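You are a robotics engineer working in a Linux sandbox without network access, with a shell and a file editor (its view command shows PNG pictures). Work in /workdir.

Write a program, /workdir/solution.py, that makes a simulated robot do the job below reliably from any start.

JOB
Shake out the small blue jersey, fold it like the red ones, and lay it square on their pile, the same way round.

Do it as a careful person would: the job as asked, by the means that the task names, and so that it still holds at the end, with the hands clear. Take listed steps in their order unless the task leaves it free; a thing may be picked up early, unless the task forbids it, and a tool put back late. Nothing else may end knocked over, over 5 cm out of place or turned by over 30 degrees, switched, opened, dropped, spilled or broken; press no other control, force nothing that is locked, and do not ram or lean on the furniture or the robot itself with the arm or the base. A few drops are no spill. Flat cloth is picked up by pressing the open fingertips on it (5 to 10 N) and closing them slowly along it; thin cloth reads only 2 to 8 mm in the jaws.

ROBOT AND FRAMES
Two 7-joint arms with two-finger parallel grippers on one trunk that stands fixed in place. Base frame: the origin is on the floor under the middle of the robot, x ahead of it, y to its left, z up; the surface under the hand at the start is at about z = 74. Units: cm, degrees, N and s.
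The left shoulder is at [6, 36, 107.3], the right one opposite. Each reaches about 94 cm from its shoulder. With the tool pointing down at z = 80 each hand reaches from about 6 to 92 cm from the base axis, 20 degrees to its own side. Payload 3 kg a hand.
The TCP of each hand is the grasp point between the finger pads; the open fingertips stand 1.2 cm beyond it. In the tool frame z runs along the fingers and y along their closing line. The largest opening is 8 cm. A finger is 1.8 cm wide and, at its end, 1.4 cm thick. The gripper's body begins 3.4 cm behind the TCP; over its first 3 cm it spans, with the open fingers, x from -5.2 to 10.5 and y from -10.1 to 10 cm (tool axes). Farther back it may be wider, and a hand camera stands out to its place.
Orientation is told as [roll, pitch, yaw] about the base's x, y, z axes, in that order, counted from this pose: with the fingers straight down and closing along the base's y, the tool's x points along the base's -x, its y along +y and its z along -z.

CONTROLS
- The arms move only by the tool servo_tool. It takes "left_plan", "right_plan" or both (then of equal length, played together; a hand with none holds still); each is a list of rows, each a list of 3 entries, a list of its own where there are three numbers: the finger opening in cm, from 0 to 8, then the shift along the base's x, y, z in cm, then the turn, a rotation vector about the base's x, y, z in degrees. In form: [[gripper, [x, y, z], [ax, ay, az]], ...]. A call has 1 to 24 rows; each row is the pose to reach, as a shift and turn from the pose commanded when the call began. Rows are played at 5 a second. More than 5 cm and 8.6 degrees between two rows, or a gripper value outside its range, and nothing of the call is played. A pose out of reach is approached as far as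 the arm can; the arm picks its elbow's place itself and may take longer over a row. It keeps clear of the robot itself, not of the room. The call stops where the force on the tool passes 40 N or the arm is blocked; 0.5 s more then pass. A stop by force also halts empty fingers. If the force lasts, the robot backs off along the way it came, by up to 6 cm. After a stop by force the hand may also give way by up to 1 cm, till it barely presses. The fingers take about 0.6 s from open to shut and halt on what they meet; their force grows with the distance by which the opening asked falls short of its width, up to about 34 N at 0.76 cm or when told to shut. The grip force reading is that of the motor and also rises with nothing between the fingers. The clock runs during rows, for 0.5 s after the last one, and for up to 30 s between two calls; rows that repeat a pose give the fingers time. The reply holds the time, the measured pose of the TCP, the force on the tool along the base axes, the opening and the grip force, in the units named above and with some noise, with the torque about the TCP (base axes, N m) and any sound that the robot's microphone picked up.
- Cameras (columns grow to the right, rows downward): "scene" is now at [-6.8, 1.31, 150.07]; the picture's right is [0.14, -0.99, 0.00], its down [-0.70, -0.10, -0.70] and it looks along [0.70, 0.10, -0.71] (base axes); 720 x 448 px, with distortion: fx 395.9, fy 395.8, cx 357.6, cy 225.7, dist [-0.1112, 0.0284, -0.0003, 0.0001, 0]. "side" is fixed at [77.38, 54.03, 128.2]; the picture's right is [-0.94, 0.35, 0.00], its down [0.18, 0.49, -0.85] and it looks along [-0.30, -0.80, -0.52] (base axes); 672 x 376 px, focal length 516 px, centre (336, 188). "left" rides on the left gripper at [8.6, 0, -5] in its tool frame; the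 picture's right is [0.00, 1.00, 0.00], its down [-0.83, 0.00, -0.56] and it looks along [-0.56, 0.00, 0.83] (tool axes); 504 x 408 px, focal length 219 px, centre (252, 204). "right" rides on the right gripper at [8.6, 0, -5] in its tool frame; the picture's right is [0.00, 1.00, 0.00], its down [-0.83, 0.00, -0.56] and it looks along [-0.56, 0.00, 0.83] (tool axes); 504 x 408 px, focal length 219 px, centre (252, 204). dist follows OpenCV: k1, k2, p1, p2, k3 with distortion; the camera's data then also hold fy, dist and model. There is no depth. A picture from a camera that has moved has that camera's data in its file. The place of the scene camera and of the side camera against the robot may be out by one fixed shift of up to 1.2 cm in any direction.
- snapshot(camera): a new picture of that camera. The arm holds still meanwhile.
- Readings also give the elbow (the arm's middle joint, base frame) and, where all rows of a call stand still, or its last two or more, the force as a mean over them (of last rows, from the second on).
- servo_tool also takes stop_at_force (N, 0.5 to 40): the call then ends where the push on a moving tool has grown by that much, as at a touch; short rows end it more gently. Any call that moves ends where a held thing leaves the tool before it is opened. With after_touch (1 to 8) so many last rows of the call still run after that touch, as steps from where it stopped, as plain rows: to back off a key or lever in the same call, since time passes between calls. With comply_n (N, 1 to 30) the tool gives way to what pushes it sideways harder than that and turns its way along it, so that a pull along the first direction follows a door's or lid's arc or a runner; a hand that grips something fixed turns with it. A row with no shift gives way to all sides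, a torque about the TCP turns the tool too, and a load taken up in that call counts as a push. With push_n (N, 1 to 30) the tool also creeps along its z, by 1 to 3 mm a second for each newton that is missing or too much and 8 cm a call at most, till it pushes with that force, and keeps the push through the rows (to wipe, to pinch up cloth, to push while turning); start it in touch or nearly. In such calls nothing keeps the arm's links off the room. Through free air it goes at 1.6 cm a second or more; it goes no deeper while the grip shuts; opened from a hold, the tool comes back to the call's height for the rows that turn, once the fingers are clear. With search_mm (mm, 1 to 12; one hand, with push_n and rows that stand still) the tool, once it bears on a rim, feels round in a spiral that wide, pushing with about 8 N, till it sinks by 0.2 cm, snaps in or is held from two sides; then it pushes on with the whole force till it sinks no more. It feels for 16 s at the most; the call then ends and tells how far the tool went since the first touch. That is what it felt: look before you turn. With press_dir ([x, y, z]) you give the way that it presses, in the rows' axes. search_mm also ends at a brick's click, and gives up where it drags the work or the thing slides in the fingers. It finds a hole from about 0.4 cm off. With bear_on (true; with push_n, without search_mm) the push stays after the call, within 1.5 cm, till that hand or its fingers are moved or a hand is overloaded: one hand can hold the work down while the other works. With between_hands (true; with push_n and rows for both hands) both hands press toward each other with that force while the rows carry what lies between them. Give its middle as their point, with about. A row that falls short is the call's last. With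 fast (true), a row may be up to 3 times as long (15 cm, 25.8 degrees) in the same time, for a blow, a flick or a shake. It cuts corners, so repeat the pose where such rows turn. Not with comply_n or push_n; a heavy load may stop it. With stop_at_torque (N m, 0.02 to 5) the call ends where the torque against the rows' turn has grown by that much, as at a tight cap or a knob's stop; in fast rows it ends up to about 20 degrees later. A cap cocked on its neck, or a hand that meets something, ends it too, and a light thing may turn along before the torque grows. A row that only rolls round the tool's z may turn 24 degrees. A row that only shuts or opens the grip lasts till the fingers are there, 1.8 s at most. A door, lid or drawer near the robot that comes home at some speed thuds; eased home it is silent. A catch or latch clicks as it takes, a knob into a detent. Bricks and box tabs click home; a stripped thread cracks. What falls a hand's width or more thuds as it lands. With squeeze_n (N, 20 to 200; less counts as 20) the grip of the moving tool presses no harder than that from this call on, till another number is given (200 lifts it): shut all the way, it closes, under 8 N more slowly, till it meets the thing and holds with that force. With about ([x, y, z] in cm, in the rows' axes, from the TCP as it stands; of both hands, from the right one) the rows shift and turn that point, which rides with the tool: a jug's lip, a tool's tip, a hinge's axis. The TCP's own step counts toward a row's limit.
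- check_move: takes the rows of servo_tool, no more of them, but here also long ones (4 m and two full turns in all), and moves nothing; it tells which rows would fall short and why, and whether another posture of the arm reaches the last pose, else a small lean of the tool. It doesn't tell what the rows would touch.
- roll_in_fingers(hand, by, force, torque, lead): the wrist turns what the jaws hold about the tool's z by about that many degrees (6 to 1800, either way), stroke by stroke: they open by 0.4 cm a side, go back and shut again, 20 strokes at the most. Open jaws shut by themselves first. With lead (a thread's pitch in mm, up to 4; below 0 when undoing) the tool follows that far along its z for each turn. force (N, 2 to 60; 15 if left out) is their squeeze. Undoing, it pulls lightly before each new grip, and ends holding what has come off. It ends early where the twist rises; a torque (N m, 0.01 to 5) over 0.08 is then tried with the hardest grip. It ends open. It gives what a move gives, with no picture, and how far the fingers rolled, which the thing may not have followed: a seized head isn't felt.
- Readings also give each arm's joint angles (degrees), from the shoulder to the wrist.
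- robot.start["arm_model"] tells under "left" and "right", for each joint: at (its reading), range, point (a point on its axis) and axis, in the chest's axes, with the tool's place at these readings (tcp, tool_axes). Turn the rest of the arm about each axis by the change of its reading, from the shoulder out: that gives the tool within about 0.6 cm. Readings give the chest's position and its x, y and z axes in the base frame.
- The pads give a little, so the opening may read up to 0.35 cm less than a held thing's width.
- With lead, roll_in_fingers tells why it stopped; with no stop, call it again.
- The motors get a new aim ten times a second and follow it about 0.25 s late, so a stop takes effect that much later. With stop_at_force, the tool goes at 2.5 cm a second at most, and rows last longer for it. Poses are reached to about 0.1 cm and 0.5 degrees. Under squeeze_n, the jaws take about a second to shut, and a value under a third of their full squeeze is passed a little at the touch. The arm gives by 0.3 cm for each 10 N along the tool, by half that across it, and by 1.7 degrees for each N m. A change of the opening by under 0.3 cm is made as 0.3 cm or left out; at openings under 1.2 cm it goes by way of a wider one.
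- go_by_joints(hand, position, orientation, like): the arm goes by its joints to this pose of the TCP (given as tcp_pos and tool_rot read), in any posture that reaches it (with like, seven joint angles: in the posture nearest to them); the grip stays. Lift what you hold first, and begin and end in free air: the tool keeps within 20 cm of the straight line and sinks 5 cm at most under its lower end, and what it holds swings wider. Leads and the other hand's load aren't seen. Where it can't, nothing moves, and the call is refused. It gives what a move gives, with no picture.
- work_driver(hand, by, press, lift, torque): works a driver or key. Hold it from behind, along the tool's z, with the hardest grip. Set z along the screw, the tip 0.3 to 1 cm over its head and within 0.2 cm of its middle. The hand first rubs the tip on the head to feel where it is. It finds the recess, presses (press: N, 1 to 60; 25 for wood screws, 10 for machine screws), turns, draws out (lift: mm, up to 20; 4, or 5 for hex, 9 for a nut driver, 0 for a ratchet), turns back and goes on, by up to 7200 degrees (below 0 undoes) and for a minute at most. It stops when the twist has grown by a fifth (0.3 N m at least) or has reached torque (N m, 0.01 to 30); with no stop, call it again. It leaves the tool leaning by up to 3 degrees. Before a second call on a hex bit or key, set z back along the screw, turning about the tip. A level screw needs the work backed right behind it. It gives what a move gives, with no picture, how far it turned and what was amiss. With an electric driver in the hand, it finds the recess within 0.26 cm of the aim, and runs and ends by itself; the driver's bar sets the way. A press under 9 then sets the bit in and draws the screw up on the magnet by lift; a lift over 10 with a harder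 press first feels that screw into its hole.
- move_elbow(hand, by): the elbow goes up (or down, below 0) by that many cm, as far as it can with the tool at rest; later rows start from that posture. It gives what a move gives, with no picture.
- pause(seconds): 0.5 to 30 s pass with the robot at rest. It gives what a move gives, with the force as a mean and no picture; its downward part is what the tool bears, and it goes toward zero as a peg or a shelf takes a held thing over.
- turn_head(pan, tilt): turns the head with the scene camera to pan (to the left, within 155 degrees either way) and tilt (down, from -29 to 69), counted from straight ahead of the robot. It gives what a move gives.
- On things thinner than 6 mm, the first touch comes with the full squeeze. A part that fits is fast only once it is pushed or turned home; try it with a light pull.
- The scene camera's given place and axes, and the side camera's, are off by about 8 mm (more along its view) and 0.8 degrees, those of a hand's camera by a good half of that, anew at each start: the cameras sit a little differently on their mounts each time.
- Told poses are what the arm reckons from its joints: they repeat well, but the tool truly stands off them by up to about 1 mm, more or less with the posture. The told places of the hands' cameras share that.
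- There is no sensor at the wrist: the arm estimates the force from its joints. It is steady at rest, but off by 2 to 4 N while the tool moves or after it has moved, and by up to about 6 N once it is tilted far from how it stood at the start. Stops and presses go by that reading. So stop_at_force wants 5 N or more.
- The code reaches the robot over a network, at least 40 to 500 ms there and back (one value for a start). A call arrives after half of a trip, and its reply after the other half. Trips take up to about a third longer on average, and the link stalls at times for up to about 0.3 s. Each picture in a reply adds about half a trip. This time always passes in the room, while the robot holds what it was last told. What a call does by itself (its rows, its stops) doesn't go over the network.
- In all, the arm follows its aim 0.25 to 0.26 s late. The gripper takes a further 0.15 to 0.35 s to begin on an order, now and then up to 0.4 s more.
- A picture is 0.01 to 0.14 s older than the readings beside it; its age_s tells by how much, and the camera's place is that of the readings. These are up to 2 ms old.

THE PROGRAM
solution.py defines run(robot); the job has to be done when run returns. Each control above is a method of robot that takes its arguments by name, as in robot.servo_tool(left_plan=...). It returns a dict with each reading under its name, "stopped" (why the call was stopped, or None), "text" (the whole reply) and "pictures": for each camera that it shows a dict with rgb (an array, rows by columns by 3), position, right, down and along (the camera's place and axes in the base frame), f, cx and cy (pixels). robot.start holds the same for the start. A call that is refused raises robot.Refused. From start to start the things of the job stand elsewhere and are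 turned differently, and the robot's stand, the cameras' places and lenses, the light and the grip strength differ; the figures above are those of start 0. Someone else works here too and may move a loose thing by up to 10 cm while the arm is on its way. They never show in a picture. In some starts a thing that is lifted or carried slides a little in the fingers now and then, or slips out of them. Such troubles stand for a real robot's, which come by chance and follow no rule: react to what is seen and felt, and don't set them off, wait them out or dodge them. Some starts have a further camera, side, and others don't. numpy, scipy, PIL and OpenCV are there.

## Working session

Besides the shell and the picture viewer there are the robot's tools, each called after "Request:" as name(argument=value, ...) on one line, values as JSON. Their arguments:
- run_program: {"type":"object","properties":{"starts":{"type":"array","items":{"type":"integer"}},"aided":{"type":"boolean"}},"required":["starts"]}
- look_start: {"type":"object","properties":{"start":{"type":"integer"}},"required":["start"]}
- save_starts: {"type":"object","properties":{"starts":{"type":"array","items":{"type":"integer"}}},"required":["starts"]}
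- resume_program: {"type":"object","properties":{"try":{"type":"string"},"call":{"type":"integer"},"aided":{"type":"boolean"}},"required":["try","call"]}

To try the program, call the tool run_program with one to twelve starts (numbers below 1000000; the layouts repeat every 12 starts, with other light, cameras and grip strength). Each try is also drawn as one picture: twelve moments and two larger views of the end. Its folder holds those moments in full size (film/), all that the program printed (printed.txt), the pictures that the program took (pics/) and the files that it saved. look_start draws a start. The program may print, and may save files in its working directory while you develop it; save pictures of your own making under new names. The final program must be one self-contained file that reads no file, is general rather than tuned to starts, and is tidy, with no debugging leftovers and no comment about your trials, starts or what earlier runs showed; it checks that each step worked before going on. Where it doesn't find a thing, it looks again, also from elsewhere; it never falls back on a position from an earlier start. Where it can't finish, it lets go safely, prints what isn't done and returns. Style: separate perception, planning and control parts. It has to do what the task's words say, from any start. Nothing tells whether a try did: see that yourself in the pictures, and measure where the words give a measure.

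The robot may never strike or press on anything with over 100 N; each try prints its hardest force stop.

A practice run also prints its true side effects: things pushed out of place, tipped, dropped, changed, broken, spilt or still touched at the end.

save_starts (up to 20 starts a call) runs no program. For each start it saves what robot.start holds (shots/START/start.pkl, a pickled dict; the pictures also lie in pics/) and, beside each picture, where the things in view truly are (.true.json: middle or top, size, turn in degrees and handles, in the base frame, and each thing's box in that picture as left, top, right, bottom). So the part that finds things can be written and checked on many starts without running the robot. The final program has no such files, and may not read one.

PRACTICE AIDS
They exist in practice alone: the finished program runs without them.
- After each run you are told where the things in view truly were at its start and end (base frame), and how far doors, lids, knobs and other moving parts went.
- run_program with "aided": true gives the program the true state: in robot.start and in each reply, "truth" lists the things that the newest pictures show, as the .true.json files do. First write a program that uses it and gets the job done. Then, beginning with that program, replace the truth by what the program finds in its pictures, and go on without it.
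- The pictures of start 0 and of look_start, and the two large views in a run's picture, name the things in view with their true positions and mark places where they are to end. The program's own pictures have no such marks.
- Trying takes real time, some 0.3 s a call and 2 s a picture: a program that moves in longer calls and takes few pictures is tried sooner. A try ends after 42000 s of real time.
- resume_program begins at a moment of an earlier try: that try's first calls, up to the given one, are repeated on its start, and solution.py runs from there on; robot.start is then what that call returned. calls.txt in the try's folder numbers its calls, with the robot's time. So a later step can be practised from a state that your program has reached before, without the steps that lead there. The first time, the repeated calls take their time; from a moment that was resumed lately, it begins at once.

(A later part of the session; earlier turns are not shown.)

```bash
cd /workdir; cat src/50_job.py
```

```text
P = dict(cuff="across", tuck=(27.5,), tuck_first=True, way="purse", lift=3, gap=4, tr_in=1.0, tr_w=3.5, tr_h=7.0, tr_tilt=0, tr_drift=0,
         purse=[(1.5, 4.5, 8, 0)], col_u=2.3, col_w=3.5, over=0.0)


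class Job:
    """The steps of the job, each with its own look and check."""

    def __init__(self, robot):
        self.robot = robot
        self.arms = Arms(robot)
        self.middle = 0.0                      # the y at which the jersey is worked on
        self.edge = self.near = self.pile = self.pile_top = self.home = None
        self.body = self.scene_shift = None

    # ---- looking

    def look(self, xy, height, z=TABLE_Z + 0.4, hand="right"):
        """A top view from that hand's camera, so high above a place on the table."""
        paths = {hand: [self.arms.over(hand, xy, TABLE_Z + height)]}
        if self.arms.grip[OTHER[hand]] > 0:
            paths[OTHER[hand]] = [park(OTHER[hand], self.middle)]
        self.arms.travel(paths)
        return TopView(self.arms.snapshot(hand), z, xy)

    def search(self, colour, name):
        """Roughly where the thing of that colour lies, by the head's camera."""
        for pan in (None, -25, 25, 0):
            if pan is not None:
                self.arms.travel({hand: [to(z=self.arms.place(hand)[2] + 3)] for hand in HANDS})
                self.arms.reading = self.robot.turn_head(pan=pan, tilt=45)
            view = TopView(self.arms.snapshot("scene"), TABLE_Z + 2, (68, 0), (38, 75))
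            mask = view.garment(colour, 80)
            if mask is not None:
                return view.xy[mask].mean(axis=0)
        raise Setback(f"the {name} is not to be seen")

    def see(self, colour, name, xy, height, z=TABLE_Z + 0.4):
        """The top view and mask of a garment about that place; if it is not there, it is sought."""
        for looks_left in (2, 1, 0):
            view = self.look(xy, height, z)
            mask = view.garment(colour)
            if mask is None:
                self.arms.travel({hand: [park(hand, self.middle)] for hand in HANDS})
                xy = self.search(colour, name)
            elif np.all(view.seen[ndimage.binary_dilation(mask)]) or not looks_left:
                return view, mask
            else:
                xy, height = view.xy[mask].mean(axis=0), min(height + 12, 48)
        raise Setback(f"the {name} is not to be seen")

    def see_jersey(self, xy, height, z=TABLE_Z + 0.4):
        return self.see(is_blue, "blue jersey", xy, height, z)

    def see_pile(self, xy):
        view, mask = self.see(is_red, "pile", xy, 34, self.pile_top - 1.4)
        self.pile = Box.around(view.xy[mask])
        return self.pile

    def survey(self):
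        self.arms.travel({hand: [park(hand, 2.0)] for hand in HANDS})
        self.arms.reading = self.robot.turn_head(pan=0, tilt=45)
        heap, pile = self.search(is_blue, "blue jersey"), self.search(is_red, "pile")
        view, mask = self.see(is_red, "pile", pile, 34, TABLE_Z + 4)
        pile = view.xy[mask].mean(axis=0)
        self.pile_top = find_height([view.picture, self.look(pile + (8, 11), 34).picture], pile)
        self.see_pile(pile)
        self.middle = max(0.0, self.pile.centre[1] + 44.5)
        self.edge = find_table_edge(self.look((52, heap[1]), 45, TABLE_Z), heap[1])
        self.near = max(38.0, self.edge + 5)
        print('survey', self.pile, self.pile_top, self.edge, self.middle, self.near)
        return heap

    # ---- shaking out

    def trail(self, hand):
        """Hangs the jersey from that hand with its lowest end trailing; gives that end and the length."""
        side, other = SIDE[hand], OTHER[hand]
        last = self.middle + (40 if hand == "left" else -28)
        for height in (54, 40, 27):
            self.arms.carry({hand: [to(z=max(self.arms.place(hand)[2], TABLE_Z + 22)),
                                    to((52, last - side * 40), TABLE_Z + height + 10, -90 * side, UPRIGHT),
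                                    to((52, last), TABLE_Z + height, lean=UPRIGHT)]})
            view = self.look((54, last - side * 28), 34, hand=other)
            mask = view.garment(is_blue, 15)
            if mask is not None:
                points = view.xy[mask]
                end = find_end(points, -side * points[:, 1])
                trailing = side * (last - end.tip[1])
                print('trail', height, trailing, end)
                if trailing > 12:
                    return end, height + trailing
            self.arms.travel({other: [park(other, self.middle + 8 * SIDE[other])]})
        raise Setback("no end of the jersey trails on the table")

    def take_cuffs(self, heap):
        """Takes the lowest end with the free hand until both hands hold a cuff."""
        view, mask = self.see_jersey(heap, 26)
        end, depth = find_slender_end(view, mask), 2.5
        if end is None:
            end, depth = find_lobes(view, mask)[0], 1.3
        hand = "right" if self.arms.reaches("right", [*end.tip, TABLE_Z], 15 * end.inward) else "left"
        print('first', hand, end, depth)
        self.arms.pinch({hand: across_end(hand, end, depth)}, TABLE_Z + 2.5)
        for _ in range(4):
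            end, length = self.trail(hand)
            self.arms.pinch({OTHER[hand]: across_end(OTHER[hand], end, 2.5)})
            if length > 66:
                return
            self.arms.move({hand: [to(grip=4.0)]})
            self.arms.travel({hand: [park(hand, self.middle)]})
            hand = OTHER[hand]
        raise Setback("the cuffs were not found")

    def shake_out(self):
        """Stretches the jersey between its cuffs, shakes it and draws it onto the table, hem away."""
        span, near = 33.0, self.near
        self.arms.carry({hand: [to((58, self.middle + SIDE[hand] * span), 120, -90 * SIDE[hand], UPRIGHT)]
                         for hand in HANDS})
        self.arms.carry(both(self.middle, span, [(58, 108), (58, 108), (58, 120), (58, 120)] * 3), step=13, fast=True)
        self.arms.carry(both(self.middle, span, [(near + 34, 108), (near + 32, 104), (near + 6, 80), (near, 77.5)]))
        self.arms.release(HANDS, 4.0)

    def lay_flat(self):
        """Lifts the jersey by its hem corners and lays it out from the collar on."""
        view, mask = self.see_jersey((self.near + 16, self.middle), 44)
        corners = find_hem_corners(view.xy[mask])
        across = corners["left"] - corners["right"]
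        print('hem', corners, np.linalg.norm(across))
        if not 19 < np.linalg.norm(across) < 30:
            raise Setback("the hem does not lie straight")
        down, left = direction(heading(across) - 90), unit(across)
        spots = {hand: Spot(corners[hand] - 1.8 * down - 1.6 * SIDE[hand] * left, heading(down) - 45 * SIDE[hand],
                            3.0, -unit(down + SIDE[hand] * left)) for hand in HANDS}
        self.arms.pinch(spots)
        span = np.linalg.norm(self.arms.place("left") - self.arms.place("right")) / 2
        x = max(self.near + 5 - P['lift'], self.edge + 9)
        paths = both(self.middle, span, [(np.mean([s.xy[0] for s in spots.values()]), 78), (x, 96), (x, 112), (x + 1, 108),
                                         (x + 31, 79), (x + 35, 76.8), (x + 36, ON_CLOTH + 0.6)])
        for hand in HANDS:
            paths[hand][1][3] = -45 * SIDE[hand]
        self.arms.carry(paths)
        self.arms.release(HANDS, 3.0)
        return np.array([x + 20, self.middle])

    # ---- folding

    def see_flat(self, xy):
        view, mask = self.see_jersey(xy, 45)
        points = view.xy[mask]
        body = self.body = Body.find(points)
        scene = TopView(self.arms.snapshot("scene"), TABLE_Z + 0.4, body.at(16, 0))
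        self.scene_shift = points.mean(axis=0) - scene.xy[scene.garment(is_blue)].mean(axis=0)
        cuffs = {hand: body.find_cuff(points, SIDE[hand]) for hand in HANDS}
        print('flat', body, self.scene_shift, cuffs, 'print', print_area(view, mask), 'area', view.area(mask), self.profile(points))
        if None in cuffs.values():
            raise Setback("a sleeve is hidden")
        return points, cuffs

    def profile(self, points):
        return [[round(float(self.body.edge(points, s, u, u + 3)), 1) for u in range(2, 34, 3)] for s in (1, -1)]

    def see_strip(self, tag):
        view, mask = self.see_jersey(self.body.at(20, 0), 36, TABLE_Z + 0.8)
        points = view.xy[mask]
        self.body = self.body.remeasured(points)
        print('strip', tag, self.body, self.profile(points))
        return points

    def clear_way(self, hand):
        """Parks the other hand."""
        self.arms.travel({OTHER[hand]: [park(OTHER[hand], self.middle)]})

    def tuck_side(self, hand, u, edge, fold):
        """Pinches the side edge, `edge` from the middle line at that u, and folds it in along `fold`."""
        body, side = self.body, SIDE[hand]
        start, end = edge - 1.5, 2 * fold + 2.2 - edge
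        self.clear_way(hand)
        self.arms.pinch({hand: Spot(body.at(u, side * start), heading(body.down) - side * 180, 3.0, -side * body.left)}, TABLE_Z + 1.5)
        self.arms.carry({hand: [to(body.at(u, side * (start - 2)), ON_CLOTH + 3), to(body.at(u, side * (end + 1)), ON_CLOTH + 2.5),
                                to(body.at(u, side * end), ON_CLOTH + 0.9)]}, step=2.5)
        self.arms.move({hand: [to(grip=2.5), to(body.at(u, side * (end - 1.5)), ON_CLOTH + 1.5), to(z=ON_CLOTH + 8)]})

    def tuck_sides(self, points, u):
        for hand in ("right", "left"):
            self.tuck_side(hand, u, SIDE[hand] * self.body.edge(points, SIDE[hand], u - 1, u + 2), 8.0)

    def fold_sleeves(self, cuffs):
        width = self.pile.size[1] - 1.0
        edge = self.fold_sleeve("left", cuffs["left"], width / 2)
        self.fold_sleeve("right", cuffs["right"], width - edge)

    def fold_sleeve(self, hand, cuff, target):
        """Spreads a sleeve and folds it over the back, till the body's edge is `target` from the middle line."""
        body, side = self.body, SIDE[hand]
        ahead = heading(body.down)
        self.clear_way(hand)
        if P['cuff'] == "along":
            self.arms.pinch({hand: Spot(cuff.at(1.8), wrap(heading(cuff.inward) + 90, 180.0, ahead + 20 * side), 3.2, cuff.inward)}, TABLE_Z + 1.5)
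            rest, over, last, out, reach = -32, 35, 65, 31.0, 10
        else:
            self.arms.pinch({hand: across_end(hand, cuff, 2.5)}, TABLE_Z + 1.5)
            rest, over, last, out, reach = -125, -205, -200, 29.5, 8
        self.arms.carry({hand: [to(z=ON_CLOTH + 4),
                                to(body.at(7, side * out), ON_CLOTH + 6.5, ahead + side * (rest + 40), UPRIGHT),
                                to(body.at(20.5, side * out), ON_CLOTH + 7, ahead + side * rest, UPRIGHT)]})
        self.arms.carry({hand: [to(body.at(20.5, side * 22), ON_CLOTH + 14, ahead + side * (3 * rest + over) / 4, UPRIGHT),
                                to(body.at(20, side * 10), ON_CLOTH + 17, ahead + side * (rest + over) / 2, UPRIGHT),
                                to(body.at(19, -side * reach), ON_CLOTH + 5, ahead + side * over, UPRIGHT)]}, step=3.5, turn=8.4)
        for _ in range(4):
            scene = TopView(self.arms.snapshot("scene"), TABLE_Z + 1.0, body.at(16, 0))
            points = scene.xy[scene.garment(is_blue)] + self.scene_shift
            edge = side * body.edge(points, side, 6, 14)
            print('fold', hand, reach, edge, target, self.profile(points)[hand == "right"])
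            if edge < target + 0.3 or reach >= 16:
                break
            reach = min(16, reach + 1.8 * (edge - target))
            self.arms.carry({hand: [to(body.at(19, -side * reach), ON_CLOTH + 4, lean=UPRIGHT)]}, step=2)
        shoulder = np.array([4.5, 3.5])
        arm = np.array([19, -reach]) - shoulder
        way = direction(-np.degrees(np.arcsin(7.8 / (np.linalg.norm(arm) + 1))))
        half = shoulder + (np.linalg.norm(arm) + 0.3) * unit(unit(arm) + way)
        end = shoulder + (np.linalg.norm(arm) + 1) * way
        self.arms.carry({hand: [to(body.at(half[0], side * half[1]), ON_CLOTH + 4, lean=UPRIGHT),
                                to(body.at(end[0], side * end[1]), ON_CLOTH + 1.6, ahead + side * last, UPRIGHT)]}, step=3)
        if P['cuff'] == "along":
            end = end + 3 * way
            self.arms.move({hand: [to(grip=2.5), to(body.at(end[0], side * end[1]), ON_CLOTH + 1.8), to(z=ON_CLOTH + 9)]})
        else:
            self.arms.release([hand], 4.0)
        return edge

    def trim_sides(self):
        points = self.see_strip('sleeves')
        body = self.body
        middle = sum(body.edge(points, side, 5, 15) for side in (1, -1)) / 2
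        done = False
        for hand in ("right", "left"):
            side = SIDE[hand]
            us = np.arange(19.0, body.length - 2.0)
            edges = [side * body.edge(points, side, u - 1, u + 2) for u in us]
            k = int(np.argmax(edges))
            print('widest', hand, us[k], edges[k] - side * middle)
            if edges[k] - side * middle > 10.1:
                self.tuck_side(hand, us[k], edges[k], 8.3 + side * middle)
                done = True
        return self.see_strip('trimmed') if done else points

    def fold_in_half(self, points):
        """Carries the collar over onto the hem, which turns the front up."""
        body = self.body
        middle = sum(body.edge(points, side, 5, 15) for side in (1, -1)) / 2
        v = {hand: middle + SIDE[hand] * 6.3 for hand in HANDS}
        grip = P['col_u']
        spots = {hand: side_by_side(hand, body.at(grip, v[hand]), body.down, P['col_w']) for hand in HANDS}
        back = 0.0
        while P['way'] == "purse" and not all(self.arms.reaches(hand, [*body.at(body.length - back, v[hand]), ON_CLOTH],
                                                                spots[hand].lean - 14 * body.down) for hand in HANDS):
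            back += 0.5
        print('back', back)
        self.arms.pinch(spots, TABLE_Z + 2.0)
        start, end = grip - back, body.length - back - grip - 0.7 + P['over']
        radius = (end - start) / 2
        arc = [(start + radius * (1 - np.cos(a)), 1.8 * a / np.pi + 0.85 * radius * np.sin(a)) for a in np.radians([30, 60, 90, 120, 150, 180])]
        if back:
            arc = [(grip, 1.0), (start, 1.0)] + arc
        self.arms.carry({hand: [to(body.at(u, v[hand]), ON_CLOTH + h, lean=spots[hand].lean) for u, h in arc] for hand in HANDS}, step=3.0)
        self.arms.move({hand: [to(grip=2.5), to(body.at(end + 4, v[hand]), ON_CLOTH + 2.2), to(z=ON_CLOTH + 9)] for hand in HANDS}, step=2.5)
        return body.at(0.75 * body.length - back, middle)

    def see_packet(self, xy, z=TABLE_Z + 1.2):
        view, mask = self.see_jersey(xy, 32, z)
        packet = Box.around(view.xy[mask])
        print('packet', packet, 'fill', view.area(mask) / packet.size.prod(), 'print', print_area(view, mask))
        return packet

    # ---- stacking

    def push_pile(self, way, shift, laden=False, twist=0.0):
        near, push, away = plan_push("right", self.pile, way, shift, laden, self.arms.reaches, twist)
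        self.arms.travel({"right": near, "left": [park("left", self.middle + 8)]})
        self.arms.move({"right": push}, step=3.0)
        self.arms.move({"right": away})
        self.pile = Box(self.pile.centre + shift, self.pile.size, self.home.yaw)

    def push_straight(self, axis, goal, **options):
        """Pushes the pile along one of its axes until it is level with `goal`."""
        axis = self.home.axes[axis]
        shift = ((goal - self.pile.centre) @ axis) * axis
        self.push_pile(unit(shift), shift, **options)

    def fetch_pile(self, packet):
        """Brings the pile to where both hands reach it, just before the folded jersey."""
        self.home = self.see_pile(self.pile.centre)
        apart = (packet.size + self.pile.size) / 2
        if P['way'] == "purse":
            dock = np.array([min(self.home.centre[0], 60.5), packet.centre[1] - apart[1] - 9.5])
            shift = dock - self.home.centre
            self.push_pile(self.home.axes[1], shift)
            skew = None
        else:
            dock = packet.at(-apart[0] - P['gap'], 0)
            self.push_straight(1, packet.at(0, -apart[1] - 4))
            skew = self.see_pile(self.pile.centre).yaw - self.home.yaw
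            self.push_straight(0, dock)
            self.push_straight(1, dock, twist=packet.yaw - self.home.yaw - skew)
        self.see_pile(self.pile.centre)
        print('dock', dock, self.pile, skew)

    def set_down(self, comb=0.0, way=None):
        """Lowers both hands until they bear on the pile, and lets go."""
        self.arms.move({hand: [to(z=self.pile_top + FINGER)] for hand in HANDS}, step=0.35, stop_at_force=5)
        low = {hand: self.arms.place(hand) for hand in HANDS}
        if comb:
            self.arms.move({hand: [to(z=low[hand][2] + 0.9), to(grip=2.5), to(low[hand][:2] + comb * way, low[hand][2] + 1.3), to(z=low[hand][2] + 8)]
                            for hand in HANDS}, step=2.5)
        else:
            self.arms.move({hand: [to(z=low[hand][2] + 0.7), to(grip=4.0), to(z=low[hand][2] + 8)] for hand in HANDS})

    def draw_onto_pile(self, packet):
        """Draws the folded jersey up onto the pile, fold first."""
        pile, half = self.pile, packet.size[0] / 2
        spots = {hand: side_by_side(hand, packet.at(P['tr_in'] - half, SIDE[hand] * 6.3), packet.axes[0], P['tr_w'], P['tr_tilt'], P['tr_drift']) for hand in HANDS}
        self.arms.pinch(spots, TABLE_Z + 4.0)
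        top = self.pile_top + FINGER
        paths = {}
        for hand in HANDS:
            start = self.arms.place(hand)[:2]
            end = pile.at(P['tr_in'] + P['tr_drift'] - half, SIDE[hand] * 6.3)
            way = unit(end - start)
            lean = 10 * direction(pile.yaw - 90 * SIDE[hand])
            paths[hand] = [to(start + way, ON_CLOTH + 4), to(start + P['gap'] * way, top + P['tr_h'], lean=lean),
                           to(end - 0.45 * (P['tr_h'] - 3) * way, top + P['tr_h'], pile.yaw - 90 * SIDE[hand]), to(end, top + 3.5)]
        for part in (slice(0, 2), slice(2, 3), slice(3, 4)):
            self.arms.carry({hand: paths[hand][part] for hand in HANDS}, step=2.5)
        self.set_down()

    def lift_onto_pile(self, packet):
        """Takes both halves at the open end, carries the jersey over and lays it on the pile."""
        pile = self.pile
        for inside, opening, tilt, drift in P['purse']:
            half = packet.size[0] / 2
            spots = {hand: side_by_side(hand, packet.at(half - inside, SIDE[hand] * 6.5), -packet.axes[0], opening, tilt, drift) for hand in HANDS}
            self.arms.pinch(spots, TABLE_Z + 3.0)
            grip = half - inside - drift
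            self.arms.carry({hand: [to(packet.at(grip - 2, SIDE[hand] * 6.5), ON_CLOTH + 4.5), to(packet.at(grip - 7, SIDE[hand] * 6.5), ON_CLOTH + 9, lean=10 * direction(spots[hand].yaw))]
                             for hand in HANDS}, step=2.5)
            left = []
            for hand in HANDS:
                view = TopView(self.arms.snapshot(hand), TABLE_Z + 0.4, packet.at(half - 2.5, SIDE[hand] * 5), (1.0, 2.5))
                left.append(is_blue(view.rgb).mean())
            print('PURSE', (inside, opening, tilt, drift), left)
            if max(left) < 0.3:
                break
            self.arms.carry({hand: [to(packet.at(grip - 2, SIDE[hand] * 6.5), ON_CLOTH + 4.5), to(packet.at(grip, SIDE[hand] * 6.5), ON_CLOTH + 1.8)] for hand in HANDS}, step=2.5)
            self.arms.move({hand: [to(grip=2.5), to(packet.at(grip + 3.5, SIDE[hand] * 6.5), ON_CLOTH + 2.2), to(z=ON_CLOTH + 9)] for hand in HANDS}, step=2.5)
            packet = self.see_packet(packet.centre)
        else:
            raise Setback("the lower half does not come along")
        top, length = self.pile_top + FINGER, grip + half
        clear = top + length + 5
        self.arms.carry({hand: [to(packet.at(3 - half, SIDE[hand] * 6.5), ON_CLOTH + length), to(z=clear)] for hand in HANDS}, step=3)
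        lean = {hand: 10 * direction(pile.yaw - 90 * SIDE[hand]) for hand in HANDS}
        self.arms.carry({hand: [to(pile.at(1.5 - half, SIDE[hand] * 6.5), clear, pile.yaw - 90 * SIDE[hand], lean[hand])] for hand in HANDS}, step=2.5, hold=3)
        self.arms.carry({hand: [to(pile.at(d - half, SIDE[hand] * 6.5), top + h, lean=lean[hand])
                                for d, h in [(1.5, length), (3.5, length - 2), (9.5, length - 7), (length - 1.5, 4.0), (length, 2.6)]] for hand in HANDS}, step=2.5)
        self.set_down(3.5, pile.axes[0])

    def return_pile(self):
        self.push_pile(-self.home.axes[1], self.home.centre - self.pile.centre, laden=True)
```

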